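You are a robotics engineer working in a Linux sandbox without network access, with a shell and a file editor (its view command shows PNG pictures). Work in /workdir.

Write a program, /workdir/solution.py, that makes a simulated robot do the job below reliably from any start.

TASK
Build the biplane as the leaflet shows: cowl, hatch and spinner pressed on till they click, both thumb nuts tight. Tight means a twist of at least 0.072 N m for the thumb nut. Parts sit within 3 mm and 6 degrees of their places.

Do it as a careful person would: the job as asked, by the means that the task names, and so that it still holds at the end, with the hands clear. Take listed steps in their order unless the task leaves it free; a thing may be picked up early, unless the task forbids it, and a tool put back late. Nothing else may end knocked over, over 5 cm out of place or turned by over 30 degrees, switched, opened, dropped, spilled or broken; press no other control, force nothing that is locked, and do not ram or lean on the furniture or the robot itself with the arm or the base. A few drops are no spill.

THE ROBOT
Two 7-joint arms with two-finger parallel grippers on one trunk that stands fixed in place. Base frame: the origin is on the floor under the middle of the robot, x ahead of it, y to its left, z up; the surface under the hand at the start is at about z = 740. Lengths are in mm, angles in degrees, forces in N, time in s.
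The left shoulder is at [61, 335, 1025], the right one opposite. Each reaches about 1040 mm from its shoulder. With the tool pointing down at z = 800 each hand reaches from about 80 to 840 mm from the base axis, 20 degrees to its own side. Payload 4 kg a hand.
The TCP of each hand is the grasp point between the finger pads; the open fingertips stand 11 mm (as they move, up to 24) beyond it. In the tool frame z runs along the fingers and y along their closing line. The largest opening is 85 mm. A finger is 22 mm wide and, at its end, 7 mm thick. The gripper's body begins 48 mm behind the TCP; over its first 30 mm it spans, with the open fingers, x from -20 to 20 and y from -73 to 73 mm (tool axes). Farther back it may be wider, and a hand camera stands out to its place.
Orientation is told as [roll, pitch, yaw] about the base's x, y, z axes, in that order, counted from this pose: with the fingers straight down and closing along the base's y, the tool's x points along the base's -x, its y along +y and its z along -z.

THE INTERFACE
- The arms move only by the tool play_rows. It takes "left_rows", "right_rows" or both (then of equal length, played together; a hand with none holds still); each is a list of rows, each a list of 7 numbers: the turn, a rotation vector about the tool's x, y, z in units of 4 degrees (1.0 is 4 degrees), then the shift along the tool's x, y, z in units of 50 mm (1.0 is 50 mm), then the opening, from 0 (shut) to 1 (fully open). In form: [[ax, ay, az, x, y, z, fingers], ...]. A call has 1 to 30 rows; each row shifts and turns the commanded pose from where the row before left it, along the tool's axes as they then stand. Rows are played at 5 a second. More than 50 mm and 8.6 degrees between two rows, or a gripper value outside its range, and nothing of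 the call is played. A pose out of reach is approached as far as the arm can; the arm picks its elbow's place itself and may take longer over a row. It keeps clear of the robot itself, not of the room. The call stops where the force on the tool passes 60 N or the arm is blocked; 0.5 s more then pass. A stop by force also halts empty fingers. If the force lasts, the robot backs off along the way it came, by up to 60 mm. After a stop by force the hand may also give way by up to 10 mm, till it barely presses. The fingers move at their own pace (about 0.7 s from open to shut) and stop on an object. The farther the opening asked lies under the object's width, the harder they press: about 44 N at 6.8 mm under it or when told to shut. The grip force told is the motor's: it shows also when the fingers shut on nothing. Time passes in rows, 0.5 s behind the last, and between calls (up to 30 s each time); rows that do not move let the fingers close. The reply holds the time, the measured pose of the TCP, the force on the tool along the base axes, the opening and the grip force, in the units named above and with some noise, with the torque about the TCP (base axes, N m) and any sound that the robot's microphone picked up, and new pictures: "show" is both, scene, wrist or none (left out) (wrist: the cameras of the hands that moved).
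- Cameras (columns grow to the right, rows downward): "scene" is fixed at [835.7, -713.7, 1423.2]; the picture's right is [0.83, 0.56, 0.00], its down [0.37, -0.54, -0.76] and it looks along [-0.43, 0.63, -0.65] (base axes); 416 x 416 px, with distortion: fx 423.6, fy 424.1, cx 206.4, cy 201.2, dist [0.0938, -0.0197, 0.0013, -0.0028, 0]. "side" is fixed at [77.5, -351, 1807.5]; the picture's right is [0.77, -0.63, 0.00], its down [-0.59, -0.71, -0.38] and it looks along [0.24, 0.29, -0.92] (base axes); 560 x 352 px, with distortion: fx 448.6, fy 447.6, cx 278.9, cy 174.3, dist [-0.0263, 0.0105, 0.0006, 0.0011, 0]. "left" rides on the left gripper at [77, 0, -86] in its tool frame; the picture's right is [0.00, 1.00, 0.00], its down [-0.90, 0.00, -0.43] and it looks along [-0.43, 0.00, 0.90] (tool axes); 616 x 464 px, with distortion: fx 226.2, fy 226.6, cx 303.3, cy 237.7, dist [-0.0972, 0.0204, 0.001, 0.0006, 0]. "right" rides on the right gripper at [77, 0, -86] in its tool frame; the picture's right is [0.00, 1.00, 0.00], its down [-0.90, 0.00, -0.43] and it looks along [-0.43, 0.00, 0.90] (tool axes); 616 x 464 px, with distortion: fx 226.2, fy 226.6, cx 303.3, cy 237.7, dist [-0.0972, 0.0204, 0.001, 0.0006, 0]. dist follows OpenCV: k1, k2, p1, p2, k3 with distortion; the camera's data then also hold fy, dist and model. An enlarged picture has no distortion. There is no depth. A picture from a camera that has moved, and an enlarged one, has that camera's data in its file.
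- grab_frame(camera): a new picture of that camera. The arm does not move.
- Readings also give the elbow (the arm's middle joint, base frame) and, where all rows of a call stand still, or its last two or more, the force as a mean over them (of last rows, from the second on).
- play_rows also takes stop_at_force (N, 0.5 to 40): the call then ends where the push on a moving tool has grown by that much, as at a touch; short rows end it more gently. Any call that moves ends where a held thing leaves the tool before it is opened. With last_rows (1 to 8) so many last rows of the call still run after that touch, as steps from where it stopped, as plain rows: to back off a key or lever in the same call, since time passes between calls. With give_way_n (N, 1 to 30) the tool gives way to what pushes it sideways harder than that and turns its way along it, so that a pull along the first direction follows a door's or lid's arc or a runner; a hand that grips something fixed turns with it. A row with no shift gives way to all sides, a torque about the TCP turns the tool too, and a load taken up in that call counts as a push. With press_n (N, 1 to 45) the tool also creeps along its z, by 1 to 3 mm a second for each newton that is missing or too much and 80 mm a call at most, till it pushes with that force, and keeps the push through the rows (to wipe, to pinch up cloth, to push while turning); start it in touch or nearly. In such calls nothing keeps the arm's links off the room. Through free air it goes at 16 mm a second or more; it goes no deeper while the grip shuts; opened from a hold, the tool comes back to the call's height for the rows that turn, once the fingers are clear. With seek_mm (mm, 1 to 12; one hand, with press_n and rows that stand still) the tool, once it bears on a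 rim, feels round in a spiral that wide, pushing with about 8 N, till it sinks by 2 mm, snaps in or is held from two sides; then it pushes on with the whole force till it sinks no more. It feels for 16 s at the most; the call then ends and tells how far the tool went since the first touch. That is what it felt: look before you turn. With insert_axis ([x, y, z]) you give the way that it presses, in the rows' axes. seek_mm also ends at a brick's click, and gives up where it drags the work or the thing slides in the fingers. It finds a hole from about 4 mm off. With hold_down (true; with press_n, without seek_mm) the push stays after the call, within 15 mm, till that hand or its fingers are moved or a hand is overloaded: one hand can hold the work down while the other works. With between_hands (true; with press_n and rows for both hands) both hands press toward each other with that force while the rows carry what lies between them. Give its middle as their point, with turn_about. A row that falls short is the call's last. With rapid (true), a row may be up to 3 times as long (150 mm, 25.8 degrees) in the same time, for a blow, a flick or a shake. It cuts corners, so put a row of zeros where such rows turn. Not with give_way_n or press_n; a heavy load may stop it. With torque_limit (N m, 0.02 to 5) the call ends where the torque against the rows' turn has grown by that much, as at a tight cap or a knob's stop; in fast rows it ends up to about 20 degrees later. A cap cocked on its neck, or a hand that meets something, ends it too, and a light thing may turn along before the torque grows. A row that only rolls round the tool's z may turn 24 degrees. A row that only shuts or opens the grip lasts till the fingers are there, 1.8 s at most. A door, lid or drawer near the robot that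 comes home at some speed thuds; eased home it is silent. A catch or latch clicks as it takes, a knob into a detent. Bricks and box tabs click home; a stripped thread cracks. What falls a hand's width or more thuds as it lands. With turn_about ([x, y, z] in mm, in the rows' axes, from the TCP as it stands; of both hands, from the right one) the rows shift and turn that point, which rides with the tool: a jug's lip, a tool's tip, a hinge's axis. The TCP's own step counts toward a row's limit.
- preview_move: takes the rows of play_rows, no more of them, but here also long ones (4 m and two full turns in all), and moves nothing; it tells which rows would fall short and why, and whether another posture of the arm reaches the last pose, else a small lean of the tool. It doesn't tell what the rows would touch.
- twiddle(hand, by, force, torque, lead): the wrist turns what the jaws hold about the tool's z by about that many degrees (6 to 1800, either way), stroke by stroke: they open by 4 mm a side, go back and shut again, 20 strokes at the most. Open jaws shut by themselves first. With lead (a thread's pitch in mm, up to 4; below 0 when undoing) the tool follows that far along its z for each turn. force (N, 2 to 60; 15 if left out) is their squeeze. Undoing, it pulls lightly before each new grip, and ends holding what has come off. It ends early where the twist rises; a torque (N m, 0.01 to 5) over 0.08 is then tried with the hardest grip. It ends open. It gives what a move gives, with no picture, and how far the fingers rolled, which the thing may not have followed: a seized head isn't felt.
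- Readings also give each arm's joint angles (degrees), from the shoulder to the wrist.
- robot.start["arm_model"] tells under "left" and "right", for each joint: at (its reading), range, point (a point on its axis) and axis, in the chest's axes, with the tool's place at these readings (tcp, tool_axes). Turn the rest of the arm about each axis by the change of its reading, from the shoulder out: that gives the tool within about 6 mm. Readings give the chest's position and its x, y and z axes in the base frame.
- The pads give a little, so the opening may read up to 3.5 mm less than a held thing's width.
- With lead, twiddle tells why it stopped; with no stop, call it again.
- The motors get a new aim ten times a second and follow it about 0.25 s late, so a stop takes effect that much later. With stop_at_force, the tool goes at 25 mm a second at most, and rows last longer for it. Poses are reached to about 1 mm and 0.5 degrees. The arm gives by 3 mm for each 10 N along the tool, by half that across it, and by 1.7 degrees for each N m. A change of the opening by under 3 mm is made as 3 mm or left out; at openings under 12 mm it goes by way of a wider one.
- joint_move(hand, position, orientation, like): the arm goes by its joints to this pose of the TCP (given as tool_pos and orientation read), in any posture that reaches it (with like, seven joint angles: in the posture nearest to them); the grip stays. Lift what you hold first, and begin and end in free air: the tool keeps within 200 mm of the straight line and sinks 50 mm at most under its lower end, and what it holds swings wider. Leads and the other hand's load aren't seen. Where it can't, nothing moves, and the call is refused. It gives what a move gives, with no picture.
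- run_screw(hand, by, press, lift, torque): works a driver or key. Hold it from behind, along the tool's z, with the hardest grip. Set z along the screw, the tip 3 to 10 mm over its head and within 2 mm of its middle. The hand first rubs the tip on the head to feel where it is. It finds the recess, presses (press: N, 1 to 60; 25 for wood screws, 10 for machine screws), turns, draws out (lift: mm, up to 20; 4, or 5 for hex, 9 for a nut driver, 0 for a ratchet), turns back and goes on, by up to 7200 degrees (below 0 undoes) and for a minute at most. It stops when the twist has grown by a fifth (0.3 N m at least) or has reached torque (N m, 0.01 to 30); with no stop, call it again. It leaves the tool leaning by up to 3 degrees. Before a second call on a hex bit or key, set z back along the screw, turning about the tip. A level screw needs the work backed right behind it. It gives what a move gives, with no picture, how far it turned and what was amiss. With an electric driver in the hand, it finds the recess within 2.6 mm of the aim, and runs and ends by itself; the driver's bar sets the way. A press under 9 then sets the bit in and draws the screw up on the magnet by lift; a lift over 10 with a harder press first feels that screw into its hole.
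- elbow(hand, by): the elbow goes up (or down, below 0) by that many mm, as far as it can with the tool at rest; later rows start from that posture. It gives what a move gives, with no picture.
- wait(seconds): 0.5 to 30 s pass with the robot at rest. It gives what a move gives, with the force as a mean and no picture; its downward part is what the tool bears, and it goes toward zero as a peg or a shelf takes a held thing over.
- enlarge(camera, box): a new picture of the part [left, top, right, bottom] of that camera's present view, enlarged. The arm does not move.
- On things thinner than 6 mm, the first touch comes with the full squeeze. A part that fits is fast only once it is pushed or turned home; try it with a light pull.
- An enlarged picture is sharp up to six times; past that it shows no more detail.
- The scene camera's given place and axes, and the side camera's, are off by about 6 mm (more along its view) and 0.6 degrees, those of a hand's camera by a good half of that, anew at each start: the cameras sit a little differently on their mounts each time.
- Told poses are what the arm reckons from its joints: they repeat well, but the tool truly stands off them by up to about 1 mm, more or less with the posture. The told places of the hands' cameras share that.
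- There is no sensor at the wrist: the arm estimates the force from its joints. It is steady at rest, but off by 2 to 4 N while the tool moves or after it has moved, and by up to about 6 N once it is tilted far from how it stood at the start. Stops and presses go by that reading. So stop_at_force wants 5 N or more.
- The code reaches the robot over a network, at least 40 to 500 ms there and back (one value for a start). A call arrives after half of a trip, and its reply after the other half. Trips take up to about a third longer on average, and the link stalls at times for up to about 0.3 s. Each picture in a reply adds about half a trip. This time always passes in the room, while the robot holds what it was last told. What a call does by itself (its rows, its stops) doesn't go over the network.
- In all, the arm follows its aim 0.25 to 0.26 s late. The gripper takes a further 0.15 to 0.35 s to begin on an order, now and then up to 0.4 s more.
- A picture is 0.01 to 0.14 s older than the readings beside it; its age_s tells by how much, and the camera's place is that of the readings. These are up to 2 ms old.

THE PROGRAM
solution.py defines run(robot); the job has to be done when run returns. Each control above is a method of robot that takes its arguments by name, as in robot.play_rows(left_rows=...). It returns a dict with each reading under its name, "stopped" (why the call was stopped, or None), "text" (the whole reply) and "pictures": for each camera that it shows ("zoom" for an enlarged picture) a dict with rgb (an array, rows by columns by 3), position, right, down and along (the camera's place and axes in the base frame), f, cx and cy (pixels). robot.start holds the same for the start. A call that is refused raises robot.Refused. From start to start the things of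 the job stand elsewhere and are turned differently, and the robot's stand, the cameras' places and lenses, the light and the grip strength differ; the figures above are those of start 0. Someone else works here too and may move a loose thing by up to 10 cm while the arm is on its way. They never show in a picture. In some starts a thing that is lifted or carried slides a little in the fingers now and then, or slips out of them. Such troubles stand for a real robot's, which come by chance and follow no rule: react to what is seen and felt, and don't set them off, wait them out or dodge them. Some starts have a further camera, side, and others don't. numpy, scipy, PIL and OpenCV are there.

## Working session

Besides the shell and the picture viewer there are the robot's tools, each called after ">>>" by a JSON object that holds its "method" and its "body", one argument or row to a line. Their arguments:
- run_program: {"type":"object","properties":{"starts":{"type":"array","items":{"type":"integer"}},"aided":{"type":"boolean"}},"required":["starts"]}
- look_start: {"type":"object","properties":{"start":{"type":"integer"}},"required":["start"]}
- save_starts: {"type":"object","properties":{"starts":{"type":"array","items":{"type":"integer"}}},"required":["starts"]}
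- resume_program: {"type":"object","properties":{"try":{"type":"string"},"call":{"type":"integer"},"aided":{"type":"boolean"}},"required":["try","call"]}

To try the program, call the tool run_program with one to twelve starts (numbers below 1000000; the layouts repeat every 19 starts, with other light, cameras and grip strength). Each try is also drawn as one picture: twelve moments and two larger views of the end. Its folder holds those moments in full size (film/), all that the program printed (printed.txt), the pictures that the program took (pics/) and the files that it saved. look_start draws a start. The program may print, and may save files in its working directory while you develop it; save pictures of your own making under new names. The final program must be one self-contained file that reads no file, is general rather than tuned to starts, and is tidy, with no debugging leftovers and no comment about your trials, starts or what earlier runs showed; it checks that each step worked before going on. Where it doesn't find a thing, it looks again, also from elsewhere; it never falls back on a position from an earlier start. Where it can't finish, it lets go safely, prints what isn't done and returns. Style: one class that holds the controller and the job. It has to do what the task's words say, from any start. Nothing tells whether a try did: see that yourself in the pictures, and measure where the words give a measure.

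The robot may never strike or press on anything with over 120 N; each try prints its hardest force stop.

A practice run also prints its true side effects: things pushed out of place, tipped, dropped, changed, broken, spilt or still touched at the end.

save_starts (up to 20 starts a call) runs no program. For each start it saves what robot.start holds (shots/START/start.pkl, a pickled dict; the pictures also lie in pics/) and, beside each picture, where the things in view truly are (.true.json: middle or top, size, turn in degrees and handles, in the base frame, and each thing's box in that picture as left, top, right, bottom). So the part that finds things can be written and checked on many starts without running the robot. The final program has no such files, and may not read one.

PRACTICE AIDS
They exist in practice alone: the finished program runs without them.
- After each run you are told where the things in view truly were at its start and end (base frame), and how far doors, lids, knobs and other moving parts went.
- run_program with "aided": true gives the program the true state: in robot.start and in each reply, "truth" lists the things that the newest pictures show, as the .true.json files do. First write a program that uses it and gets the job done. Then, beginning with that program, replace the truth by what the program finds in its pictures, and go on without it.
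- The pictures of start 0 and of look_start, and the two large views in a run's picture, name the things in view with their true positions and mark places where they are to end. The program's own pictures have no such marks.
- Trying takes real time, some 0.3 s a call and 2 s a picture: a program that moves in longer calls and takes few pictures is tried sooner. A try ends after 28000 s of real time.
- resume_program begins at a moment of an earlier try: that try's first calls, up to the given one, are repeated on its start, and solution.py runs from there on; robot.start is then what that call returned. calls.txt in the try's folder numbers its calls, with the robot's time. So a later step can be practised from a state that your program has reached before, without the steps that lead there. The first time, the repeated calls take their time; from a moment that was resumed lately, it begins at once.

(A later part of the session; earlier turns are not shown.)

```bash
cd /workdir && cat src/b_motion.py src/c_vision.py
```

```text
class BiplaneBuilder:
    """The controller and the job."""

    def __init__(self, robot):
        self.robot = robot
        self.reading = robot.start
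        self.aim = {hand: self.tool(hand) for hand in HANDS}
        self.opening = {hand: FULL_OPENING for hand in HANDS}
        self.wide = {hand: robot.start["pictures"][hand] for hand in HANDS}
        self.told_mount = {hand: inv(self.tool(hand)) @ self.camera_pose(self.wide[hand]) for hand in HANDS}
        self.mount_error = {hand: np.eye(4) for hand in HANDS}
        self.board = None       # the board's pose
        self.plane = None       # the same for the fuselage, which has some play on the board
        self.poses = {}         # where the parts that are not in a hand were last seen
        self.held = {}          # hand: (part's name, its pose in the tool's frame)
        self.mounted = []

    # ------------------------------------------------------------------------------- moving

    def tool(self, hand):
        roll, pitch, yaw = self.reading[hand + "_orientation"]
        return frame(*self.reading[hand + "_tool_pos"], yaw, pitch, roll) @ DOWN

    def width(self, hand):
        return self.reading[hand + "_grip_width"]

    def force(self, hand):
        return np.array(self.reading[hand + "_ft_force"])

    def wait(self, seconds=0.5):
        self.reading = self.robot.wait(seconds=seconds)

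    def rows(self, hand, start, goal, step=40.0, turn=8.0, spin=None):
        """Rows along a straight line, turning by spin about the vertical (the short way if None)."""
        if spin is None:
            spin = wrap(heading(goal @ DOWN) - heading(start @ DOWN))
        lean = to_step(inv(frame(yaw=spin) @ start) @ goal)[3:]
        shift = goal[:3, 3] - start[:3, 3]
        count = int(max(1, np.ceil(norm(shift) / step), np.ceil((abs(spin) + norm(lean)) / turn)))
        rows, before = [], start
        for share in np.arange(1, count + 1) / count:
            pose = frame(yaw=spin * share) @ start @ from_step(np.r_[0, 0, 0, lean * share])
            pose[:3, 3] = start[:3, 3] + shift * share
            change = to_step(inv(before) @ pose)
            rows.append([*(change[3:] / 4).tolist(), *(change[:3] / 50).tolist(),
                         self.opening[hand] / FULL_OPENING])
            before = pose
        return rows

    def play(self, hand, rows, goal, **options):
        """Plays rows that end at goal; False if the hand was stopped or fell short."""
        for first in range(0, len(rows), 30):
            self.reading = self.robot.play_rows(**{hand + "_rows": rows[first:first + 30]}, **options)
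            if self.reading["stopped"]:
                break
        miss = to_step(inv(goal) @ self.tool(hand))
        arrived = not self.reading["stopped"] and norm(miss[:3]) < 20 and norm(miss[3:]) < 5
        if not arrived:
            self.wait()
        self.aim[hand] = goal if arrived else self.tool(hand)
        return arrived

    def move(self, hand, goal, step=40.0, **options):
        start = self.aim[hand]
        if self.play(hand, self.rows(hand, start, goal, step), goal, **options):
            return True
        way = goal[:3, 3] - start[:3, 3]
        if "stop_at_force" in options and norm(way) > 1:
            share = (self.tool(hand)[:3, 3] - start[:3, 3]) @ way / (way @ way)
            self.aim[hand] = shifted(start, way * share)
        return False

    def rest(self, hand):
        """Lets a hand in free air come to rest, and learns from what it misses its aim by."""
        self.wait()
        miss = to_step(inv(self.aim[hand]) @ self.tool(hand))
        near = norm(miss[:3]) < 1.3 and norm(miss[3:]) < 0.6
        self.aim[hand] = self.aim[hand] @ from_step(miss * (0.5 if near else 1))
        return near

    def set_fingers(self, hand, width):
        self.opening[hand] = float(np.clip(width, 0, FULL_OPENING))
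        self.play(hand, self.rows(hand, self.aim[hand], self.aim[hand]) * 3, self.aim[hand])

    def reaches(self, hand, legs):
        """Whether the arm can follow these (pose, spin) legs from where it is."""
        rows, start = [], self.aim[hand]
        for goal, spin in legs:
            rows += self.rows(hand, start, goal, 1000, 45, spin)
            start = goal
        try:
            return "fall short" not in self.robot.preview_move(**{hand + "_rows": rows})["text"]
        except self.robot.Refused:
            return False

    def bearing(self, hand, pose):
        """The direction of a pose from the foot of this hand's arm."""
        foot = self.robot.start["arm_model"][hand]["point"][0]
        return np.degrees(np.arctan2(pose[1, 3] - foot[1], pose[0, 3] - foot[0]))

    def spins(self, hand, start, goal, roll):
        """The turns about the vertical that lead to goal, each with the last joint's expected angle."""
        short = wrap(heading(goal @ DOWN) - heading(start @ DOWN))
        swing = wrap(self.bearing(hand, goal) - self.bearing(hand, start))
        options = [(spin, roll + HANDS[hand] * (swing - spin)) for spin in (short, short - 360, short + 360)]
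        options.sort(key=lambda option: max(abs(option[1]), 150) + abs(option[0]) / 12)
        return [option for option in options if abs(option[1]) < 250]

    def safe_height(self, hand):
        """The TCP's height at which the hand and its load pass over everything on the board."""
        below = 25.0
        if hand in self.held:
            name, pose = self.held[hand]
            below = max(below, apply(pose, PARTS[name].shape.corners)[:, 2].max())
        return self.board[2, 3] + 128 + 22 + below

    def routes(self, hand, start, goal, roll):
        """The ways up, across and down to goal: their legs, and the last joint's expected angle."""
        height = self.safe_height(hand)
        above_start = raised(start, max(0, height - start[2, 3]))
        above_goal = raised(goal, max(0, height - goal[2, 3]))
        return [([(above_start, None), (above_goal, spin), (goal, None)], end)
                for spin, end in self.spins(hand, start, goal, roll)]

    def route(self, hand, goal, then=(), later=None):
        """Legs to goal, from where the poses in then and, by another route, later can be reached too."""
        for legs, roll in self.routes(hand, self.aim[hand], goal, self.reading[hand + "_joint angles"][6]):
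            near = legs + [(pose, None) for pose in then]
            if self.reaches(hand, near) and (later is None or any(
                    self.reaches(hand, near + more) for more, _ in self.routes(hand, near[-1][0], later, roll))):
                return legs
        return None

    def follow(self, hand, legs):
        rows, start = [], self.aim[hand]
        for goal, spin in legs:
            if spin or not np.allclose(start, goal):
                rows += self.rows(hand, start, goal, spin=spin)
            start = goal
        return self.play(hand, rows, start) if rows else True

    def travel(self, hand, goal, then=()):
        legs = self.route(hand, goal, then)
        return legs is not None and self.follow(hand, legs)

    def park(self, hand):
        """Takes a hand out of the other's way, with its camera facing the board's middle."""
        side, height = HANDS[hand], self.board[2, 3] + 280
        place = frame(440, self.board[1, 3] / 2 + side * 440, height)
        if norm((self.aim[hand] - place)[:3, 3]) < 20:
            return True
        return any(self.travel(hand, place @ frame(yaw=yaw) @ DOWN)
                   for yaw in (-side * 90, heading(self.aim[hand] @ DOWN), 180))

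    # ------------------------------------------------------------------------------- seeing

    @staticmethod
    def camera_pose(picture):
        left, _, right = np.linalg.svd(np.c_[picture["right"], picture["down"], picture["along"]])
        pose = frame(*picture["position"])
        pose[:3, :3] = left @ right
        return pose

    def view(self, hand, picture):
        lens = (picture["f"], picture.get("fy", picture["f"]), picture["cx"], picture["cy"],
                np.array(picture.get("dist", np.zeros(5)), float))
        rgb = cv2.GaussianBlur(picture["rgb"].astype(np.float32), (0, 0), 0.7)
        camera = self.camera_pose(picture)
        hands = [(hand_shape(round(self.width(each))), self.tool(each)) for each in HANDS]
        hands += [(PARTS[name].shape, self.tool(each) @ pose) for each, (name, pose) in self.held.items()]
        return View(hand, rgb, camera, lens, camera @ inv(self.told_mount[hand]), self.width(hand), hands)

    def planned_view(self, hand, tool):
        """What a picture from this pose of the tool would be like, but for what it shows."""
        return self.view(hand, self.wide[hand])._replace(camera=tool @ self.told_mount[hand], tool=tool)

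    def eye(self, view):
        return view.camera @ self.mount_error[view.hand]

    def project(self, view, points):
        fx, fy, cx, cy, (k1, k2, p1, p2, k3) = view.lens
        local = apply(inv(self.eye(view)), points)
        x, y = (local[..., i] / np.maximum(local[..., 2], 1) for i in (0, 1))
        r2 = np.minimum(x * x + y * y, 4)
        gain = 1 + r2 * (k1 + r2 * (k2 + r2 * k3))
        return np.stack([fx * (x * gain + 2 * p1 * x * y + p2 * (r2 + 2 * x * x)) + cx,
                         fy * (y * gain + 2 * p2 * x * y + p1 * (r2 + 2 * y * y)) + cy], axis=-1)

    def look(self, hand, points=None, margin=10.0):
        """A picture from a hand's camera, enlarged to hold these points with a margin round them."""
        if points is not None:
            planned = self.planned_view(hand, self.tool(hand))
            around = np.asarray(points)[:, None] + box(*(-margin, margin) * 3)
            size = np.array(planned.rgb.shape[1::-1])
            pixels = np.clip(self.project(planned, around.reshape(-1, 3)), 0, size)
            share = max((np.ptp(pixels, axis=0) / size).max(), 1 / 6)
            if share < 0.7:
                corner = (pixels.min(axis=0) + pixels.max(axis=0) - size * share) / 2
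                corner = np.clip(corner, 0, size * (1 - share))
                limits = [int(v) for v in np.r_[corner, corner + size * share]]
                return self.view(hand, self.robot.enlarge(camera=hand, box=limits)["pictures"]["zoom"])
        return self.view(hand, self.robot.grab_frame(camera=hand)["pictures"][hand])

    def viewpoint(self, hand, target, distance, yaw, tilt=0.0, inward=8.0):
        """The tool's pose from which its camera sees target, inward degrees off the fingers' direction."""
        pose = frame(yaw=yaw, pitch=-tilt) @ DOWN
        sight = apply(frame(pitch=-inward), (0, 0, distance))
        pose[:3, 3] = target - apply(pose, self.told_mount[hand][:3, 3] + sight)
        return pose

    def scene(self, without=None):
        """The (shape, pose) of everything that is known to stand on the table, but for one part."""
        things = [(FUSELAGE, self.plane), (STANDS, self.board), (EASEL, self.board)]
        return things + [(PARTS[name].shape, pose) for name, pose in self.poses.items() if name != without]

    def in_the_way(self, view, what):
        """What may hide a part or the fuselage in a picture."""
        return [thing for thing in self.scene() + view.hands if thing[0] is not shape_of(what)]

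    def edge_points(self, view, body, pose, others, spacing):
        """Points on the edges of a shape that the picture should show, and the edges' directions."""
        edges = [body.edges]
        for cloud in body.rounds:
            pixels = self.project(view, apply(pose, cloud)).astype(np.float32)
            edges.append(line(cloud[cv2.convexHull(pixels, returnPoints=False)[:, 0]], True))
        edges = np.concatenate(edges)
        ends = self.project(view, apply(pose, edges))
        lengths = np.minimum(norm(ends[:, 1] - ends[:, 0], axis=1), 900)
        reach = np.cumsum(lengths)
        along = np.arange(spacing / 2, reach[-1], spacing)
        which = np.searchsorted(reach, along)
        directions = edges[which, 1] - edges[which, 0]
        points = edges[which, 1] - directions * ((reach[which] - along) / lengths[which])[:, None]
        world, eye = apply(pose, points), self.eye(view)
        pixels = self.project(view, world)
        keep = ((pixels > 4) & (pixels < np.array(view.rgb.shape[1::-1]) - 5)).all(axis=1)
        keep &= (world - eye[:3, 3]) @ eye[:3, 2] > 20
        keep[keep] = ~hidden(world[keep], eye[:3, 3], [(body, pose)] + others)
        return points[keep], (directions / norm(directions, axis=1)[:, None])[keep]

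    def edge_profiles(self, view, points, directions, pose, pivot, reach):
        """Across each edge point: the picture's contrast at every half pixel up to reach, and how many
        pixels the point moves that way for each of the six steps of the pose about the pivot."""
        world = apply(pose, points)
        pixels = self.project(view, world)
        slopes = np.stack([self.project(view, world + 0.01 * axis) - pixels for axis in np.eye(3)], axis=2) / 0.01
        along = np.einsum("nij,nj->ni", slopes, directions @ pose[:3, :3].T)
        along /= norm(along, axis=1)[:, None] + 1e-9
        across = along[:, ::-1] * (1, -1)
        per_mm = np.einsum("ni,nij->nj", across, slopes)
        per_radian = np.cross(world - pivot[:3, 3], per_mm)
        jacobian = np.c_[per_mm @ pivot[:3, :3], np.radians(per_radian @ pivot[:3, :3])]
        offsets = np.arange(-2 * reach - 2, 2 * reach + 3) / 2
        colours = 0
        for aside in (-1.5, 0, 1.5):
            grid = ((pixels + aside * along)[:, None] + across[:, None] * offsets[:, None]).astype(np.float32)
            colours += cv2.remap(view.rgb, grid, None, cv2.INTER_CUBIC, borderMode=cv2.BORDER_REPLICATE) / 3
        return norm(colours[:, 4:] - colours[:, :-4], axis=2), jacobian

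    @staticmethod
    def best_step(contrast, jacobian, spread):
        """The step, likely within spread, that lays most edge points on contrast."""
        random = np.random.default_rng(0)
        contrast = np.sqrt(np.minimum(contrast, 50))
        middle, width = contrast.shape[1] // 2, norm(jacobian * spread, axis=1).mean()
        steps = np.r_[np.zeros((1, 6)), random.normal(size=(1500, 6)) * spread]
        for share in (0.3, 0.2, 0.13, 0.08, 0.05, 0.03):
            smooth = gaussian_filter1d(contrast, np.clip(share * width, 1, 6), axis=1)
            columns = np.clip(np.rint(2 * steps @ jacobian.T).astype(int) + middle, 0, 2 * middle)
            merit = smooth[np.arange(len(smooth)), columns].mean(axis=1)
            merit -= 0.03 * ((steps / spread) ** 2).sum(axis=1)
            best = steps[np.argsort(-merit)[:24]]
            steps = np.r_[best, np.repeat(best, 25, axis=0) + random.normal(size=(600, 6)) * spread * share]
        return best[0]

    @staticmethod
    def nearest_edges(contrast):
        """For each profile the place of the contrast peak near its middle, in pixels, and its height."""
        reach = contrast.shape[1] // 2
        peaks = (contrast[:, 1:-1] >= contrast[:, 2:]) & (contrast[:, 1:-1] > contrast[:, :-2])
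        merit = np.sqrt(contrast[:, 1:-1]) * peaks * np.exp(-(np.arange(1 - reach, reach) / reach) ** 2)
        column = merit.argmax(axis=1) + 1
        a, b, c = (contrast[np.arange(len(column)), column + i] for i in (-1, 0, 1))
        offset = column - reach + np.clip((a - c) / 2 / np.minimum(a - 2 * b + c, -1e-6), -0.5, 0.5)
        return offset / 2, b * peaks.any(axis=1)

    def fit(self, views, what, guess, spread, pivot=None):
        """The pose of a part or of the "fuselage".  spread says how far off the guess may be:
        in mm along and degrees about the axes of the pivot, which is the guess itself if None."""
        body = shape_of(what)
        pivot = guess if pivot is None else pivot
        spread = np.array(spread, float)
        others = [self.in_the_way(view, what) for view in views]
        step, pose = np.zeros(6), guess

        def sample(spacing):
            found = [(view, *self.edge_points(view, body, pose, things, spacing))
                     for view, things in zip(views, others)]
            return [entry for entry in found if len(entry[1])]

        def measure(samples, reach):
            centre = pivot @ frame(*step[:3])
            results = [self.edge_profiles(*entry, pose, centre, reach) for entry in samples]
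            return [np.concatenate(column) for column in zip(*results)]

        for stage, reach in enumerate((None, 4, 3, 2, 2, 2)):
            if stage in (0, 1, 3):
                samples = sample(4 if stage else 8)
                if sum(len(entry[1]) for entry in samples) < 15:
                    return Fit(guess, 0.0, np.diag(spread ** -2.0))
            if reach is None:
                reach = int(np.clip(3 * norm(measure(samples, 1)[1] * spread, axis=1).max(), 6, 80))
                step = self.best_step(*measure(samples, reach), spread)
            else:
                contrast, jacobian = measure(samples, reach)
                offset, height = self.nearest_edges(contrast)
                weight = np.clip((height - 4) / 25, 0, 1) / (1 + (3 * offset / reach) ** 2) ** 2
                per_mm = norm(jacobian[:, :3], axis=1)      # neighbouring points share the model's errors
                weight *= np.minimum(0.4 / per_mm, 1) / (0.1 + (0.15 * per_mm) ** 2)
                information = jacobian.T @ (jacobian * weight[:, None]) + np.diag(spread ** -2.0)
                step = step + np.linalg.solve(information, jacobian.T @ (weight * offset) - step / spread ** 2)
            pose = pivot @ from_step(step) @ inv(pivot) @ guess
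        return Fit(pose, float(np.mean((np.abs(offset) < 1.2) & (height > 7))), information)

    def plan_view(self, view, pose, xs, ys):
        """The picture as it falls on the x-y plane of a pose, and where it shows that plane."""
        grid = np.stack([*np.meshgrid(xs, ys, indexing="ij"), np.zeros((len(xs), len(ys)))], axis=-1)
        world, eye = apply(pose, grid), self.eye(view)
        pixels = self.project(view, world).astype(np.float32)
        seen = ((pixels > 1) & (pixels < np.array(view.rgb.shape[1::-1]) - 2)).all(axis=-1)
        seen &= (world - eye[:3, 3]) @ eye[:3, 2] > 0.5 * norm(world - eye[:3, 3], axis=-1)
        cover = np.zeros(view.rgb.shape[:2], np.uint8)
        for limits in hand_boxes(view.width)[:8]:
            corners = self.project(view, apply(view.tool, box(*limits) * 1.08))
            cv2.fillConvexPoly(cover, cv2.convexHull(corners.astype(np.int32)), 1)
        seen &= cv2.remap(cover, pixels, None, cv2.INTER_NEAREST) == 0
        return cv2.remap(view.rgb, pixels, None, cv2.INTER_LINEAR), seen

    # ------------------------------------------------------------- finding the board and cameras

    def match_board(self, views, height):
        """The board's rough pose, from the pattern of its yellow wings, and how well that matches."""
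        cell, span = 5.0, np.arange(-500, 500.1, 5.0)
        xs, ys = np.arange(-200, 1300, cell), np.arange(-1000, 1000, cell)
        votes = np.zeros((len(xs), len(ys)), np.float32)
        for view in views:
            rgb, seen = self.plan_view(view, frame(z=height + 18), xs, ys)
            red, green, blue = np.moveaxis(rgb + 6, -1, 0)
            votes += seen * np.where((green > 1.9 * blue) & (red > green) & (red < 1.7 * green), 1, -1)
        wings = [apply(part.stand, part.shape.corners)[:, :2] for name, part in PARTS.items()
                 if "wing" in name or name == "tailplane"]

        def match(yaw):
            pattern = np.zeros((len(span), len(span)), np.uint8)
            for corners in wings:
                cells = (corners @ frame(yaw=yaw)[:2, :2].T - span[0]) / cell
                cv2.fillConvexPoly(pattern, cv2.convexHull(np.rint(cells[:, ::-1]).astype(np.int32)), 1)
            border = cv2.dilate(pattern, np.ones((7, 7), np.uint8)) - pattern
            merit = cv2.matchTemplate(np.sign(votes), pattern - border.astype(np.float32), cv2.TM_CCORR)
            i, j = np.unravel_index(merit.argmax(), merit.shape)
            return merit[i, j] / (pattern + border).sum(), yaw, xs[i] - span[0], ys[j] - span[0]

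        rough = max(match(yaw) for yaw in range(-180, 180, 4))[1]
        merit, yaw, x, y = max(match(yaw) for yaw in rough + np.arange(-3, 3.1, 0.5))
        return frame(x, y, height, yaw), merit

    def find_board(self):
        height = MAT_HEIGHT
        views = [self.view(hand, self.wide[hand]) for hand in HANDS]
        for x in (None, 520, 380, 650):
            if x is not None:
                for hand, side in HANDS.items():
                    self.travel(hand, frame(x, side * 220, height + 380) @ DOWN)
                views = [self.look(hand) for hand in HANDS]
            self.board, merit = self.match_board(views, height)
            self.plane = self.board
            if merit > 0.45:
                self.poses = {name: self.board @ part.stand for name, part in PARTS.items()
                              if part.stand is not None}
                return True
        return False

    def calibrate(self, hand):
        """Finds how the camera really sits on the hand, and the board's pose, from several views of
        the fuselage."""
        side = HANDS[hand]
        self.park(self.other(hand))
        sightings = []
        for yaw, tilt in ((30, 0), (120, 0), (210, 0), (120, 28), (30, 28), (90, -12), (180, 20)):
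            if len(sightings) == 5:
                break
            target = apply(self.board, (30, 0, 70))
            yaw = self.bearing(hand, self.board) + side * (yaw + 20)
            if not self.travel(hand, self.viewpoint(hand, target, 260, yaw, tilt)):
                continue
            self.wait()
            view = self.look(hand, apply(self.board, box(-66, 150, -30, 30, 60, 112)), 5)
            fit = self.fit([view], "fuselage", self.board, (5, 5, 5, 0.6, 0.6, 1.2))
            if fit.score > 0.6:
                sightings.append((view.camera, inv(self.eye(view)) @ fit.pose))
                self.solve_mount(hand, sightings)
        return len(sightings) >= 3

    def solve_mount(self, hand, sightings):
        def level(x):
            return frame(*x[6:])

        def misfit(x):
            errors = [to_step(inv(level(x)) @ camera @ from_step(x[:6]) @ seen) / (0.3, 0.3, 0.3, 0.1, 0.1, 0.1)
                      for camera, seen in sightings]
            return np.r_[np.ravel(errors), x[:6] / (4, 4, 4, 0.5, 0.5, 0.5), (x[8] - MAT_HEIGHT) / 0.4]

        start = np.r_[to_step(self.mount_error[hand]), self.board[:3, 3], heading(self.board)]
        solution = least_squares(misfit, start, loss="soft_l1", f_scale=2).x
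        self.mount_error[hand] = from_step(solution[:6])
        change = level(solution) @ inv(self.board)
        self.poses = {name: change @ pose for name, pose in self.poses.items()}
        self.board = self.plane = level(solution)

    @staticmethod
    def other(hand):
        return "right" if hand == "left" else "left"
```

```bash
cd /workdir && cat src/d_handle.py; cat mk.sh dev/debug.py dev/r2.py dev/res.sh dev/show.sh dev/off.py dev/tune.py
```

```text
    # ------------------------------------------------------------------------------ handling

    def corners(self, name, pose):
        return apply(pose, PARTS[name].shape.corners)

    def push(self, hand, goal, force):
        """Creeps to goal; False if the push grew by force on the way."""
        distance = norm(goal[:3, 3] - self.aim[hand][:3, 3])
        return self.move(hand, goal, max(1.0, distance / 29), stop_at_force=force)

    def press(self, hand, goal, way, limit):
        """Presses on step by step until a click is heard; gives up at the limit, in N, or past the goal."""
        idle, step = self.force(hand), 2.0 if way[2] < -0.5 else 0.7
        for _ in range(30):
            self.move(hand, shifted(self.aim[hand], way * step))
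            if "snap" in (self.reading.get("heard") or ""):
                return True
            if (idle - self.force(hand)) @ way > limit or (self.tool(hand) - goal)[:3, 3] @ way > 4:
                break
        return False

    def room(self, name, tool, width, margin):
        """By how much the fingers can open round a part of this width; 0 if the hand does not fit."""
        things = self.scene(name) + [(GROUND, self.board)]

        def fits(opening):
            return clearance(apply(tool, hand_points(min(opening, FULL_OPENING))), things, 3) >= margin

        return next((gap for gap in (16, 10, 6) if fits(width + gap)), 0) if fits(width) else 0

    def plans(self, name, holds, targets):
        """The ways to take a part as it lies and bring it to one of the targets, best first."""
        part, lying = PARTS[name], self.poses[name]
        grips = [grip for hold in holds for grip in grips_on(hold)]
        tools = np.array([grip.tool for grip in grips])
        options = []
        for turn, (target, costs) in product(part.alike, targets):
            leans = [np.degrees(np.arccos(np.clip(-(pose @ tools)[:, 2, 2], -1, 1))) for pose in (lying @ turn, target)]
            cost = np.array([grip.cost for grip in grips]) + 0.4 * sum(leans) + costs(target @ tools)
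            options += [(cost[i], grips[i], lying @ turn, target) for i in np.flatnonzero(np.maximum(*leans) < 62)]
        options.sort(key=lambda option: option[0])
        for margin, least in ((2.0, 10), (0.9, 6)):
            for _, grip, pose, target in options[:1500]:
                release = self.room(name, target @ grip.tool, grip.width, 0.9)
                gap = release and self.room(name, pose @ grip.tool, grip.width, margin)
                if gap >= least:
                    yield Plan(grip, pose, target, gap, min(release, 10))

    def choose(self, name, plans):
        """The first plan that an arm can follow, with that hand and its route."""
        hands = sorted(HANDS, key=lambda hand: -HANDS[hand] * (self.poses[name][1, 3] - 0.5 * self.board[1, 3]))
        plans = list(islice(plans, 12))
        for hand, plan in product(hands, plans):
            self.park(self.other(hand))
            grasp = plan.pose @ plan.grip.tool
            legs = self.route(hand, grasp @ frame(z=-45), [grasp], plan.target @ plan.grip.tool)
            if legs:
                return hand, plan, legs
        return None

    def pick(self, hand, name, plan, legs):
        """Takes a part by a plan, after a last look at it from close by."""
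        part, grip = PARTS[name], plan.grip
        self.opening[hand] = min(grip.width + plan.gap, FULL_OPENING)
        if not self.follow(hand, legs):
            return False
        self.rest(hand)
        view = self.look(hand, self.corners(name, plan.pose))
        fit = self.fit([view], name, plan.pose, (3, 3, 0.3, 0.3, 0.3, 3), frame(*plan.pose[:3, 3]))
        self.poses[name] = fit.pose
        grasp = fit.pose @ grip.tool
        self.move(hand, grasp @ frame(z=-35))
        if not self.move(hand, grasp, 4, stop_at_force=8):
            return False
        self.set_fingers(hand, 0)
        x, _, z = (inv(self.tool(hand)) @ grasp)[:3, 3]
        self.held[hand] = name, frame(x, 0, z) @ inv(grip.tool)
        del self.poses[name]
        if part.way == AFT:
            self.move(hand, shifted(self.aim[hand], self.board[:3, 0] * -18), 3)
        self.move(hand, raised(self.aim[hand], 24), 4)
        return True

    def carrier(self, name):
        """The pose of the thing that takes a part, and the part's seat in that thing's frame."""
        part = PARTS[name]
        if part.onto in PARTS:
            return self.poses[part.onto], inv(PARTS[part.onto].seat) @ part.seat
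        return self.plane, part.seat

    def move_plane(self, pose):
        """Takes note of where the fuselage was seen; beyond its play, the board has slid with it."""
        pose = frame(*pose[:2, 3], self.board[2, 3], heading(pose))
        slid = norm((pose - self.board)[:2, 3]) > 3
        change = pose @ inv(self.board if slid else self.plane)
        for name in self.poses if slid else self.mounted:
            self.poses[name] = change @ self.poses[name]
        self.plane, self.board = pose, pose if slid else self.board

    def watch(self, hand, name, pose):
        """Brings this free hand's camera to where it sees a part from the side; False if it cannot."""
        other = self.other(hand)
        busy = [(shape(bodies=[box(*limits) for limits in hand_boxes(self.width(other))]), self.tool(other))]
        middle = self.corners(name, pose).mean(axis=0)
        options = []
        for swing, tilt in product((0, 25, -25), (22, 8)):
            yaw = heading(self.board) + HANDS[hand] * (swing - 90)
            tool = self.viewpoint(hand, middle, 310, yaw, tilt, 38)
            view = self.planned_view(hand, tool)
            seen, _ = self.edge_points(view, PARTS[name].shape, pose, self.in_the_way(view, name), 1)
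            points = apply(tool, hand_points(FULL_OPENING))
            if clearance(points, busy + self.scene()) >= 20:
                options.append((len(seen) * (1 - abs(swing) / 200) * (1 + tilt / 60), tool))
        self.opening[hand] = FULL_OPENING
        options.sort(key=lambda option: -option[0])
        return any(self.travel(hand, tool) for _, tool in options)

    def sight(self, hand, name, watched):
        """Pictures of a part at or near its seat, and that seat, all as this hand's arm reckons places."""
        onto = PARTS[name].onto
        stood, offset = self.carrier(name)
        place = self.corners(name, stood @ offset)
        stood = self.fit([self.look(hand, place, 22)], onto, stood, (1.5, 1.5, 0.4, 0.3, 0.3, 0.5), stood @ offset).pose
        if onto in PARTS:
            self.poses[onto] = stood
        else:
            self.move_plane(stood)
        part = self.corners(name, self.tool(hand) @ self.held[hand][1] if hand in self.held else self.poses[name])
        views = [self.look(hand, part, 10)]
        if watched:
            view = self.look(self.other(hand), np.r_[place, part], 18)
            fit = self.fit([view], onto, stood, (1, 1, 1, 0.3, 0.3, 0.3), stood @ offset)
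            views.append(view._replace(camera=stood @ inv(fit.pose) @ view.camera))
        return views, stood @ offset

    def insert(self, hand, plan):
        name, in_hand = self.held[hand]
        part = PARTS[name]
        way = self.board[:3, :3] @ part.way
        lookout = shifted(plan.target @ inv(in_hand), self.board[:3, :3] @ part.aside - way * (part.depth + 10))
        self.travel(hand, lookout)
        watched = self.watch(self.other(hand), name, lookout @ in_hand)
        self.rest(hand)
        views, seat = self.sight(hand, name, watched)
        tool = views[0].tool
        fit = self.fit(views, name, tool @ in_hand, (2.5, 0.4, 2.5, 0.4, 3, 0.4), tool @ frame(z=fingertip(self.width(hand)) - 5))
        self.held[hand] = name, inv(tool) @ fit.pose
        goal = seat @ inv(self.held[hand][1])
        hover = shifted(goal, -way * (part.depth + 8))
        self.follow(hand, [(raised(hover, max(0, lookout[2, 3] - hover[2, 3])), None), (hover, None)])
        for distance in (5, 2):
            self.rest(hand)
            self.move(hand, shifted(goal, -way * (part.depth + distance)), 2)
        self.rest(hand)
        self.push(hand, shifted(goal, way * 4), 6)
        if part.click:
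            self.press(hand, goal, way, part.click)
        left = (goal[:3, 3] - self.tool(hand)[:3, 3]) @ way
        self.move(hand, shifted(goal, -way * left), 5)
        return watched

    def release(self, hand, plan):
        name, in_hand = self.held.pop(hand)
        self.poses[name] = self.tool(hand) @ in_hand
        self.set_fingers(hand, plan.grip.width + plan.release)
        self.move(hand, self.aim[hand] @ frame(z=-45), 8)

    def mount(self, name):
        part = PARTS[name]
        facing = (part.holds[0].pose @ DOWN)[:3, 0]
        targets = [(self.plane @ part.seat, lambda tools: 10 * (1 - tools[:, :3, 0] @ self.board[:3, :3] @ facing))]
        hand, plan, legs = self.choose(name, self.plans(name, part.holds[:1], targets))
        if not self.pick(hand, name, plan, legs):
            return False
        watched = self.insert(hand, plan)
        self.release(hand, plan)
        self.rest(hand)
        views, seat = self.sight(hand, name, watched)
        self.poses[name] = self.fit(views, name, seat, (1.5, 1.5, 1.5, 2, 2, 2)).pose
        self.mounted.append(name)
        return True
#!/bin/bash
cd /workdir; if [ -z "$1" ]; then cat src/*.py > solution.py; else cat src/*.py dev/debug.py $1 > solution.py; fi; python3 -m py_compile solution.py


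import pickle, time, os
class Dbg(BiplaneBuilder):
    nfit=0; save=True
    def log(self,*a):
        with open('log.txt','a') as f: print(f"[{self.reading['time']:.0f}s c{self.robot.n}]",*[np.round(x,2).tolist() if isinstance(x,(np.ndarray,float)) else x for x in a],file=f)
    def rel(self,pose):
        return to_step(inv(self.board)@pose)
    def play(self,hand,rows,goal,**o):
        ok=super().play(hand,rows,goal,**o)
        if not ok and not o: self.log('NOT ARRIVED',hand,to_step(inv(goal)@self.tool(hand)),self.reading['stopped'],self.robot.lasttext[:0])
        return ok
    def fit(self,views,what,guess,spread,pivot=None):
        t=time.time(); r=super().fit(views,what,guess,spread,pivot); Dbg.nfit+=1
        nm=what; pv=guess if pivot is None else pivot
        if getattr(self,'quiet',False): return r
        self.log(f'fit{Dbg.nfit}',nm,f'score {r.score:.2f}','d',to_step(inv(pv)@r.pose@inv(guess)@pv),'sd',np.sqrt(np.diag(inv(r.information))),f'{time.time()-t:.1f}s')
        if self.save: self.draw(views,what,r.pose,f'f{Dbg.nfit:03d}_{nm.replace(" ","")}',dict(guess=guess,spread=spread,pivot=pivot))
        return r
    def draw(self,views,what,pose,name,extra={}):
        body=shape_of(what)
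        for k,v in enumerate(views):
            im=np.ascontiguousarray((255*(np.clip(v.rgb,0,255)/255)**.8).astype(np.uint8)[:,:,::-1]); P,D=self.edge_points(v,body,pose,self.in_the_way(v,what),7)
            if len(P):
                off,h=self.nearest_edges(self.edge_profiles(v,P,D,pose,pose,2)[0])
                for (a,b),o,m in zip(self.project(v,apply(pose,P)),off,h): cv2.circle(im,(int(a*16),int(b*16)),16,(255,255,0) if abs(o)<1.2 and m>7 else (255,0,255),-1,cv2.LINE_AA,4)
            cv2.imwrite(f'{name}_{k}.jpg',im)
        pickle.dump(dict(views=[tuple(v._replace(rgb=np.clip(v.rgb+.5,0,255).astype(np.uint8),hands=[(None if s is body else tuple(s),p) for s,p in v.hands])) for v in views],what=what if isinstance(what,str) else None,pose=pose,state=self.state(),**extra),open(name+'.pkl','wb'))
    KEEP='aim opening told_mount mount_error board plane poses held mounted'.split()
    def state(self): return {k:getattr(self,k) for k in self.KEEP}
    def checkpoint(self,tag):
        pickle.dump(dict(self.state(),wide=self.wide,arm_model=self.robot.start['arm_model']),open(f'state_{self.robot.n}.pkl','wb')); self.log('CHECKPOINT',tag,'call',self.robot.n)
    def solve_mount(self,hand,s):
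        super().solve_mount(hand,s); self.log('mount',hand,to_step(self.mount_error[hand]),'board',to_step(self.board))
    def choose(self,name,plans):
        t=time.time(); r=super().choose(name,plans)
        if r: self.log('PLAN',name,r[0],'grip',to_step(r[1].grip.tool@frame(z=fingertip(r[1].grip.width))@inv(DOWN)),'gap',r[1].gap,r[1].release,'from',self.rel(r[1].pose),f'{time.time()-t:.1f}s')
        else: self.log('NO PLAN',name)
        return r
    def push(self,hand,goal,force):
        f0=self.force(hand); r=super().push(hand,goal,force); self.log('push',force,'free' if r else 'stopped','left',goal[:3,3]-self.tool(hand)[:3,3],'dF',self.force(hand)-f0,'w',self.width(hand)); return r
    def watch(self,hand,*a):
        r=super().watch(hand,*a); self.log('watch',r,self.rel(self.aim[hand])[:3],self.reading[hand+'_orientation']); return r
    def press(self,hand,goal,way,limit):
        self.trace=[]; self.tr=(hand,goal,way,self.force(hand)); r=super().press(hand,goal,way,limit); self.log('press',r,' '.join(self.trace)); self.tr=None; return r
    tr=None
    def move(self,*a,**k):
        r=super().move(*a,**k)
        if self.tr: h,g,w,f=self.tr; self.trace.append(f"{(self.tool(h)-g)[:3,3]@w:.1f}/{(f-self.force(h))@w:.0f}")
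        return r
    def rest(self,hand):
        a=self.aim[hand]; r=super().rest(hand)
        if not r: self.log('  resync',to_step(inv(a)@self.tool(hand)))
        return r
    def set_fingers(self,hand,w):
        super().set_fingers(hand,w); self.log('fingers',hand,w,'->',self.width(hand),self.reading[hand+'_gripper_force'],'F',self.force(hand))
    def release(self,hand,*a):
        n,p=self.held[hand]; self.log('RELEASE',n,'rel seat',to_step(inv(self.plane@PARTS[n].seat)@self.tool(hand)@p)); return super().release(hand,*a)
    def mount(self,name):
        self.log('==== MOUNT',name); r=super().mount(name)
        if name in self.poses: self.log('==== DONE',name,r,'rel seat',to_step(inv(self.plane@PARTS[name].seat)@self.poses[name]))
        self.checkpoint(name); return r
class Counter:
    def __init__(s,r,n=0): s._r=r; s.n=n; s.start=dict(r.start); s.Refused=r.Refused; s.lasttext=''
    def __getattr__(s,k):
        f=getattr(s._r,k)
        def g(**a):
            s.n+=1; r=f(**a); s.lasttext=r['text']
            extra={a_:str(b)[:150].split('; the commanded')[0] for a_,b in r.items() if k!='enlarge' and not any(a_.startswith(p) for p in('stopped in','stops so','left_','right_','chest','time','text','pictures','truth','left joints','right joints','left hand would','right hand would')) and b}
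            if 'as much as was asked' in extra.get('stopped',''): del extra['stopped']
            if extra or (k=='preview_move' and 'short' in r['text']):
                with open('log.txt','a') as fh: print(f'   c{s.n} {k}',extra or r['text'][:260],file=fh)
            return r
        return g
def make(robot,state=None):
    if not state: return Dbg(Counter(robot))
    st=pickle.load(open(state,'rb')); c=Counter(robot,int(state.split('_')[-1][:-4])); c.start['arm_model']=st.pop('arm_model'); c.start['pictures']=st['wide']
    b=Dbg(c); b.__dict__.update(st); b.plane=st.get('plane',b.board); return b
NAMES={'two-cell battery':'battery','micro receiver':'receiver','canopy hatch':'hatch','top cowl':'cowl'}
def seed(b,truth):
    nuts=['left nut','right nut']
    for t in truth:
        if t['name'] in NAMES and NAMES[t['name']] not in b.poses: b.poses[NAMES[t['name']]]=frame(*t['centre'][:2],t['foot_top_z'][0],t['yaw']+90)
        if t['name']=='thumb nut' and nuts: b.poses[nuts.pop(0)]=frame(*t['centre'][:2],t['foot_top_z'][0])
def run(robot):
    b=make(robot); b.find_board()
    for h in HANDS: print(b.calibrate(h),to_step(b.mount_error[h]).round(2),to_step(b.board).round(2))
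    import json
    seed(b,json.load(open('/workdir/shots/0/pics/000_side.true.json'))['things'])
    b.checkpoint('calibrated')
    name='battery'; hand='right'
    print(b.pick(hand,name,PARTS[name].grips[0]), b.width(hand)); print(b.reading['text'])
#!/bin/bash
# usage: dev/res.sh RUN CALL part...   builds a solution that resumes there
cd /workdir; r=$1; c=$2; shift; shift; l=""; for p in "$@"; do l="$l'$p',"; done
cat > dev/r3.py <<EOT
def run(robot):
    b=make(robot,'/workdir/runs/$r/state_$c.pkl')
    for n in [$l]:
        if not b.mount(n): break
EOT
./mk.sh dev/r3.py
#!/bin/bash
# usage: dev/show.sh [cols scale]  log and fit pictures of the newest run
cd /workdir; r=$(ls -d runs/* | tail -1); echo $r; sed 's/-0\.0\b/0/g; s/\b0\.0\b/0/g; s/, /,/g; s/ sd \[.*$//' $r/log.txt; python3 dev/mont.py tmp/m.png ${1:-3} ${2:-1} $(ls $r/f*.jpg | tail -${3:-9})
"""offline helpers: load a saved fit"""
import sys,pickle,glob,os
sys.path.insert(0,'/workdir')
src=''.join(open(f).read() for f in sorted(glob.glob('/workdir/src/*.py')))+open('/workdir/dev/debug.py').read()
exec(compile(src,'sol','exec'))
class R: n=0
def load(f,state=None):
    d=pickle.load(open(f,'rb')); b=Dbg.__new__(Dbg); b.__dict__.update(state or d['state']); b.robot=R; b.reading={'time':0}; b.quiet=True
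    b.plane=getattr(b,'plane',b.board)
    d['views']=[View(*v[:6],[(Shape(*s),p) for s,p in v[6] if s] if len(v)>6 else [(hand_shape(v[5]),v[4])])._replace(rgb=v[1].astype(np.float32)) for v in d['views']]
    return b,d
def ortho(b,v,pose,x0,x1,y0,y1,res=0.1,grid=5):
    xs,ys=np.arange(x0,x1,res),np.arange(y0,y1,res)
    g=np.stack([*np.meshgrid(xs,ys),np.zeros((len(ys),len(xs)))],-1)
    px=b.project(v,apply(pose,g)).astype(np.float32)
    im=cv2.remap(v.rgb,px,None,cv2.INTER_CUBIC); im=np.ascontiguousarray((255*(np.clip(im,0,255)/255)**.75).astype(np.uint8)[:,:,::-1])
    if grid:
      for x in np.arange(np.ceil(x0/grid)*grid,x1,grid):
        cv2.putText(im,f'{x:g}',(int((x-x0)/res)-8,10),0,.35,(255,255,0),1)
        for y in np.arange(np.ceil(y0/grid)*grid,y1,grid): cv2.circle(im,(int(round((x-x0)/res)),int(round((y-y0)/res))),1,(255,255,0),-1)
      for y in np.arange(np.ceil(y0/grid)*grid,y1,grid): cv2.putText(im,f'{y:g}',(0,int((y-y0)/res)+4),0,.35,(255,255,0),1)
    return im
exec(open('/workdir/dev/off.py').read())
from scipy.spatial import cKDTree
np.set_printoptions(suppress=True,precision=2,linewidth=150)
def tune(name,fn,par,files,fixed=(),sig=1.0,reaches=(8,6,5,4,3,2,2),spread=None,out='tmp/m.png',cols=3,poses={}):
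    keys=[k for k in par if k not in fixed]; x=np.array([par[k] for k in keys],float); x0=x.copy(); K=len(keys)
    mk=lambda x:fn(type('P',(),dict(par,**dict(zip(keys,x)))))
    D=[]
    for i,f in enumerate(files):
        b,d=load(f); d['pose0']=poses.get(i,d['pose']); d['step']=np.zeros(6); d['pv']=d['pose0'] if d['pivot'] is None else d['pivot']; D.append((b,d))
    for reach in reaches:
        n=K+6*len(D); H=np.zeros((n,n)); g=np.zeros(n); H[:K,:K]=np.eye(K)/sig**2; g[:K]=(x0-x)/sig**2; sh=mk(x); sc=[]
        pert=[mk(x+.15*e) for e in np.eye(K)]
        for i,(b,d) in enumerate(D):
            sp=np.array(spread or d['spread'],float); idx=np.r_[:K,K+6*i:K+6*i+6]; H[idx[K:],idx[K:]]+=sp**-2; g[idx[K:]]-=d['step']/sp**2
            pose=d['pv']@from_step(d['step'])@inv(d['pv'])@d['pose0']; d['cur']=pose
            for v in d['views']:
                P,T=b.edge_points(v,sh,pose,b.in_the_way(v,name),4); c,J=b.edge_profiles(v,P,T,pose,d['pv'],reach); off,h=b.nearest_edges(c)
                Jm=J[:,:3]@d['pv'][:3,:3].T@pose[:3,:3]; Jp=[]
                for s2 in pert:
                    Q,_=b.edge_points(v,s2._replace(solids=[]),pose,[],.5); dd,k=cKDTree(Q).query(P); dv=Q[k]-P; dv-=T*(dv*T).sum(1)[:,None]; Jp.append(np.where(dd<.6,(dv*Jm).sum(1)/.15,0))
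                A=np.c_[np.array(Jp).T,J]; pm=norm(J[:,:3],axis=1); w=np.clip((h-4)/25,0,1)/(1+(2*off/reach)**2)**2*np.minimum(.4/pm,1)/(.1+(.05*pm)**2)
                H[np.ix_(idx,idx)]+=A.T@(A*w[:,None]); g[idx]+=A.T@(w*off); sc.append(np.mean((abs(off)<1.2)&(h>7)))
        s=np.linalg.solve(H,g); x+=s[:K]
        for i,(b,d) in enumerate(D): d['step']+=s[K+6*i:][:6]
    sd=np.sqrt(np.diag(inv(H))); print(' '.join(f'{k}={x[i]:.2f}'+('?' if sd[i]>.4*sig else '') for i,k in enumerate(keys))); print('scores',np.array(sc))
    PARTS[name]=PARTS[name]._replace(shape=mk(x)); os.system('rm -f tmp/t_*')
    for i,(b,d) in enumerate(D): print(i,'board',b.rel(d['cur']),'tool',to_step(inv(d['views'][0].tool)@d['cur'])[:3]); b.draw(d['views'],name,d['cur'],f'tmp/t_{i}')
    os.system(f'python3 dev/mont.py {out} {cols} 1 tmp/t_*.jpg')
    return dict(par,**dict(zip(keys,x)))
```

View /workdir/start0/pics/000_left.png

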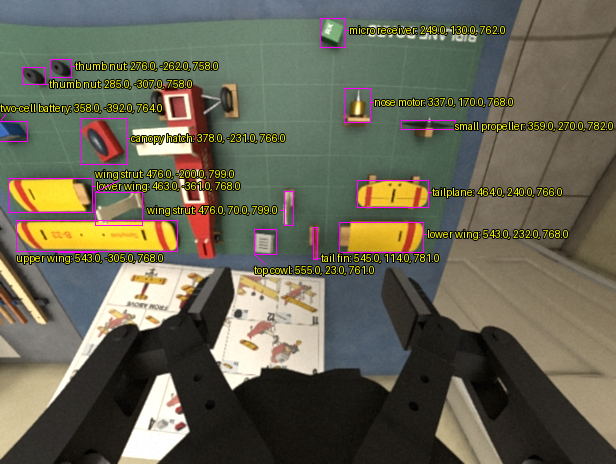

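```bash
cd /workdir && ls runs/018_start0 && cat runs/018_start0/log.txt | sed 's/-0\.0\b/0/g; s/\b0\.0\b/0/g; s/, /,/g; s/ sd \[.*$//' | head -90; cat dev/mont.py; nproc; free -g
```

```text
calls.txt
f001_fin.pkl
f001_fin_0.jpg
f002_tailplane.pkl
f002_tailplane_0.jpg
f003_tailplane.pkl
f003_tailplane_0.jpg
f004_fin.pkl
f004_fin_0.jpg
f004_fin_1.jpg
f005_tailplane.pkl
f005_tailplane_0.jpg
f006_tailplane.pkl
f006_tailplane_0.jpg
f007_fin.pkl
f007_fin_0.jpg
f007_fin_1.jpg
f008_leftwing.pkl
f008_leftwing_0.jpg
f009_fuselage.pkl
f009_fuselage_0.jpg
f010_fuselage.pkl
f010_fuselage_0.jpg
f011_leftwing.pkl
f011_leftwing_0.jpg
f011_leftwing_1.jpg
f012_fuselage.pkl
f012_fuselage_0.jpg
f013_fuselage.pkl
f013_fuselage_0.jpg
f014_leftwing.pkl
f014_leftwing_0.jpg
f014_leftwing_1.jpg
f015_leftstrut.pkl
f015_leftstrut_0.jpg
f016_leftwing.pkl
f016_leftwing_0.jpg
f017_leftwing.pkl
f017_leftwing_0.jpg
f018_leftstrut.pkl
f018_leftstrut_0.jpg
f018_leftstrut_1.jpg
f019_leftwing.pkl
f019_leftwing_0.jpg
f020_leftwing.pkl
f020_leftwing_0.jpg
f021_leftstrut.pkl
f021_leftstrut_0.jpg
f021_leftstrut_1.jpg
film
film.png
log.txt
pics
printed.txt
solution.py
state_312.pkl
state_347.pkl
state_381.pkl
[391s c277] ==== MOUNT fin
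[399s c282] PLAN fin left grip [6.0,0,18.0,0,0,0] gap 16 10 from [161.8,178.2,12.0,0,0,0] 2.5s
[404s c285] fit1 fin score 0.68 d [1.29,1.28,0.01,-0.17,0,1.59]
[410s c288] fingers left 0 -> 4.1 39.9 F [-0.2,-2.3,0]
[416s c293] watch True [171.01,-165.32,202.3] [0.1,-21.4,90.1]
[418s c295] fit2 tailplane score 0.99 d [-0.28,0.43,-0.22,0.18,-0.16,-0.04]
[418s c297] fit3 tailplane score 0.99 d [-0.98,-1.28,-0.86,-0.01,-0.03,0.16]
[418s c297] fit4 fin score 0.61 d [0.54,0.13,-2.47,0.11,-3.0,-0.07]
[428s c305] push 6 stopped left [-0.28,0.07,-16.12] dF [-1.4,-0.5,0.6] w 4.1
[429s c306] RELEASE fin rel seat [0.31,-0.72,13.39,0.19,0.4,0]
[430s c307] fingers left 14 -> 14.0 0 F [-0.5,0.1,1.1]
[433s c310] fit5 tailplane score 1.00 d [0.47,-0.29,-0.19,0.05,-0.11,-0.17]
[433s c312] fit6 tailplane score 1.00 d [-1.28,-1.12,-0.62,0,-0.01,0.14]
[433s c312] fit7 fin score 0.26 d [0.12,-0.14,-0.47,0.62,-0.16,-0.56]
[433s c312] ==== DONE fin True rel seat [1.17,-1.13,0.67,0.5,-0.22,-0.75]
[433s c312] CHECKPOINT fin call 312
[433s c312] ==== MOUNT left wing
[437s c316] PLAN left wing left grip [5.0,68.0,-4.0,0,0,-90.0] gap 16 10 from [158.7,239.3,12.0,0,0,0] 1.2s
[448s c320] fit8 left wing score 0.99 d [1.04,0.41,0.93,0.24,-0.15,-0.06]
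[454s c323] fingers left 0 -> 58.1 43.6 F [-0.7,0.3,0.1]
[462s c328] watch True [0.54,-50.44,183.65] [-0.1,-21.4,90.2]
[463s c330] fit9 fuselage score 0.00 d [0,0,0,0,0,0]
[463s c332] fit10 fuselage score 0.90 d [0.09,-0.76,0.41,0.05,-0.14,0]
[463s c332] fit11 left wing score 0.39 d [-0.3,-0.04,4.34,0.08,-4.94,-0.01]
[475s c340] push 6 stopped left [-0.25,-10.08,-0.42] dF [-0.3,1.2,-0.7] w 58.1
[476s c341] RELEASE left wing rel seat [0.15,6.07,0.49,-0.04,0.28,-0.03]
[478s c342] fingers left 68 -> 68.3 0.1 F [0.4,0.2,-0.2]
[481s c345] fit12 fuselage score 0.84 d [0.53,0.38,-0.06,-0.06,-0.14,-0.4]
[481s c347] fit13 fuselage score 0.91 d [-0.76,0.17,0.46,0.14,-0.02,0.19]
[481s c347] fit14 left wing score 0.37 d [-1.8,-1.13,-0.98,-4.16,0.97,-0.6]
[481s c347] ==== DONE left wing True rel seat [-1.86,-1.1,-1.04,-4.22,0.83,-0.61]
[481s c347] CHECKPOINT left wing call 347
[481s c347] ==== MOUNT left strut
[485s c351] PLAN left strut left grip [0,0,42.0,0,0,0] gap 16 10 from [97.0,135.0,8.0,0,0,0] 1.3s
[496s c355] fit15 left strut score 0.88 d [0.59,0.54,0.02,0.05,0.03,-0.36]
[501s c358] fingers left 0 -> 4.1 40.3 F [0.4,0.6,-0.8]
[509s c363] watch True [41.6,-56.97,204.77] [0,-21.4,90.0]
[510s c365] fit16 left wing score 0.29 d [1.24,3.77,0.07,0,-0.01,0.46]
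[510s c367] fit17 left wing score 0.57 d [0.75,-0.89,-1.24,-0.02,-0.02,0.19]
[510s c367] fit18 left strut score 0.72 d [1.87,0.17,-2.2,-0.09,-0.21,0.07]
[520s c374] push 6 free left [-0.01,0.51,0.54] dF [0.7,-1.2,-0.1] w 4.1
[521s c375] RELEASE left strut rel seat [0.27,2.82,-12.2,-3.91,1.0,-0.29]
[522s c376] fingers left 14 -> 14.0 0 F [0.8,-0.6,0.9]
[525s c379] fit19 left wing score 0.38 d [-2.37,1.25,-0.14,0.09,-0.01,-0.11]
[525s c381] fit20 left wing score 0.74 d [3.03,-1.18,-1.72,-0.06,0,0.19]
[525s c381] fit21 left strut score 0.21 d [-0.99,4.6,-1.04,-1.27,0.68,0.11]
[525s c381] ==== DONE left strut True rel seat [-2.93,8.76,-9.4,-5.4,1.52,-0.17]
[525s c381] CHECKPOINT left strut call 381
import sys,cv2,numpy as np,glob,os
# usage: mont.py out cols scale files...
out,cols,sc=sys.argv[1],int(sys.argv[2]),float(sys.argv[3])
ims=[]
for f in sys.argv[4:]:
    im=cv2.imread(f)
    c=np.zeros((464,616,3),np.uint8); k=min(464/im.shape[0],616/im.shape[1])
    if abs(k-1)>0.02: im=cv2.resize(im,None,fx=k,fy=k,interpolation=cv2.INTER_AREA)
    c[:min(464,im.shape[0]),:min(616,im.shape[1])]=im[:464,:616]
    if sc!=1: c=cv2.resize(c,None,fx=sc,fy=sc,interpolation=cv2.INTER_AREA if sc<1 else cv2.INTER_CUBIC)
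    cv2.putText(c,os.path.basename(f)[:-4],(3,14),0,0.5,(255,255,0),1)
    ims.append(c)
while len(ims)%cols: ims.append(ims[0]*0)
cv2.imwrite(out,np.vstack([np.hstack(ims[i:i+cols]) for i in range(0,len(ims),cols)]))
2
               total        used        free      shared  buff/cache   available
Mem:               3           0           3           0           0           3
Swap:              0           0           0
```

```bash
cd /workdir && r=runs/018_start0; python3 dev/mont.py tmp/m.png 2 1.4 $r/f004_fin_0.jpg $r/f004_fin_1.jpg $r/f011_leftwing_0.jpg $r/f011_leftwing_1.jpg $r/f018_leftstrut_0.jpg $r/f018_leftstrut_1.jpg
```

```text
(no output)
```

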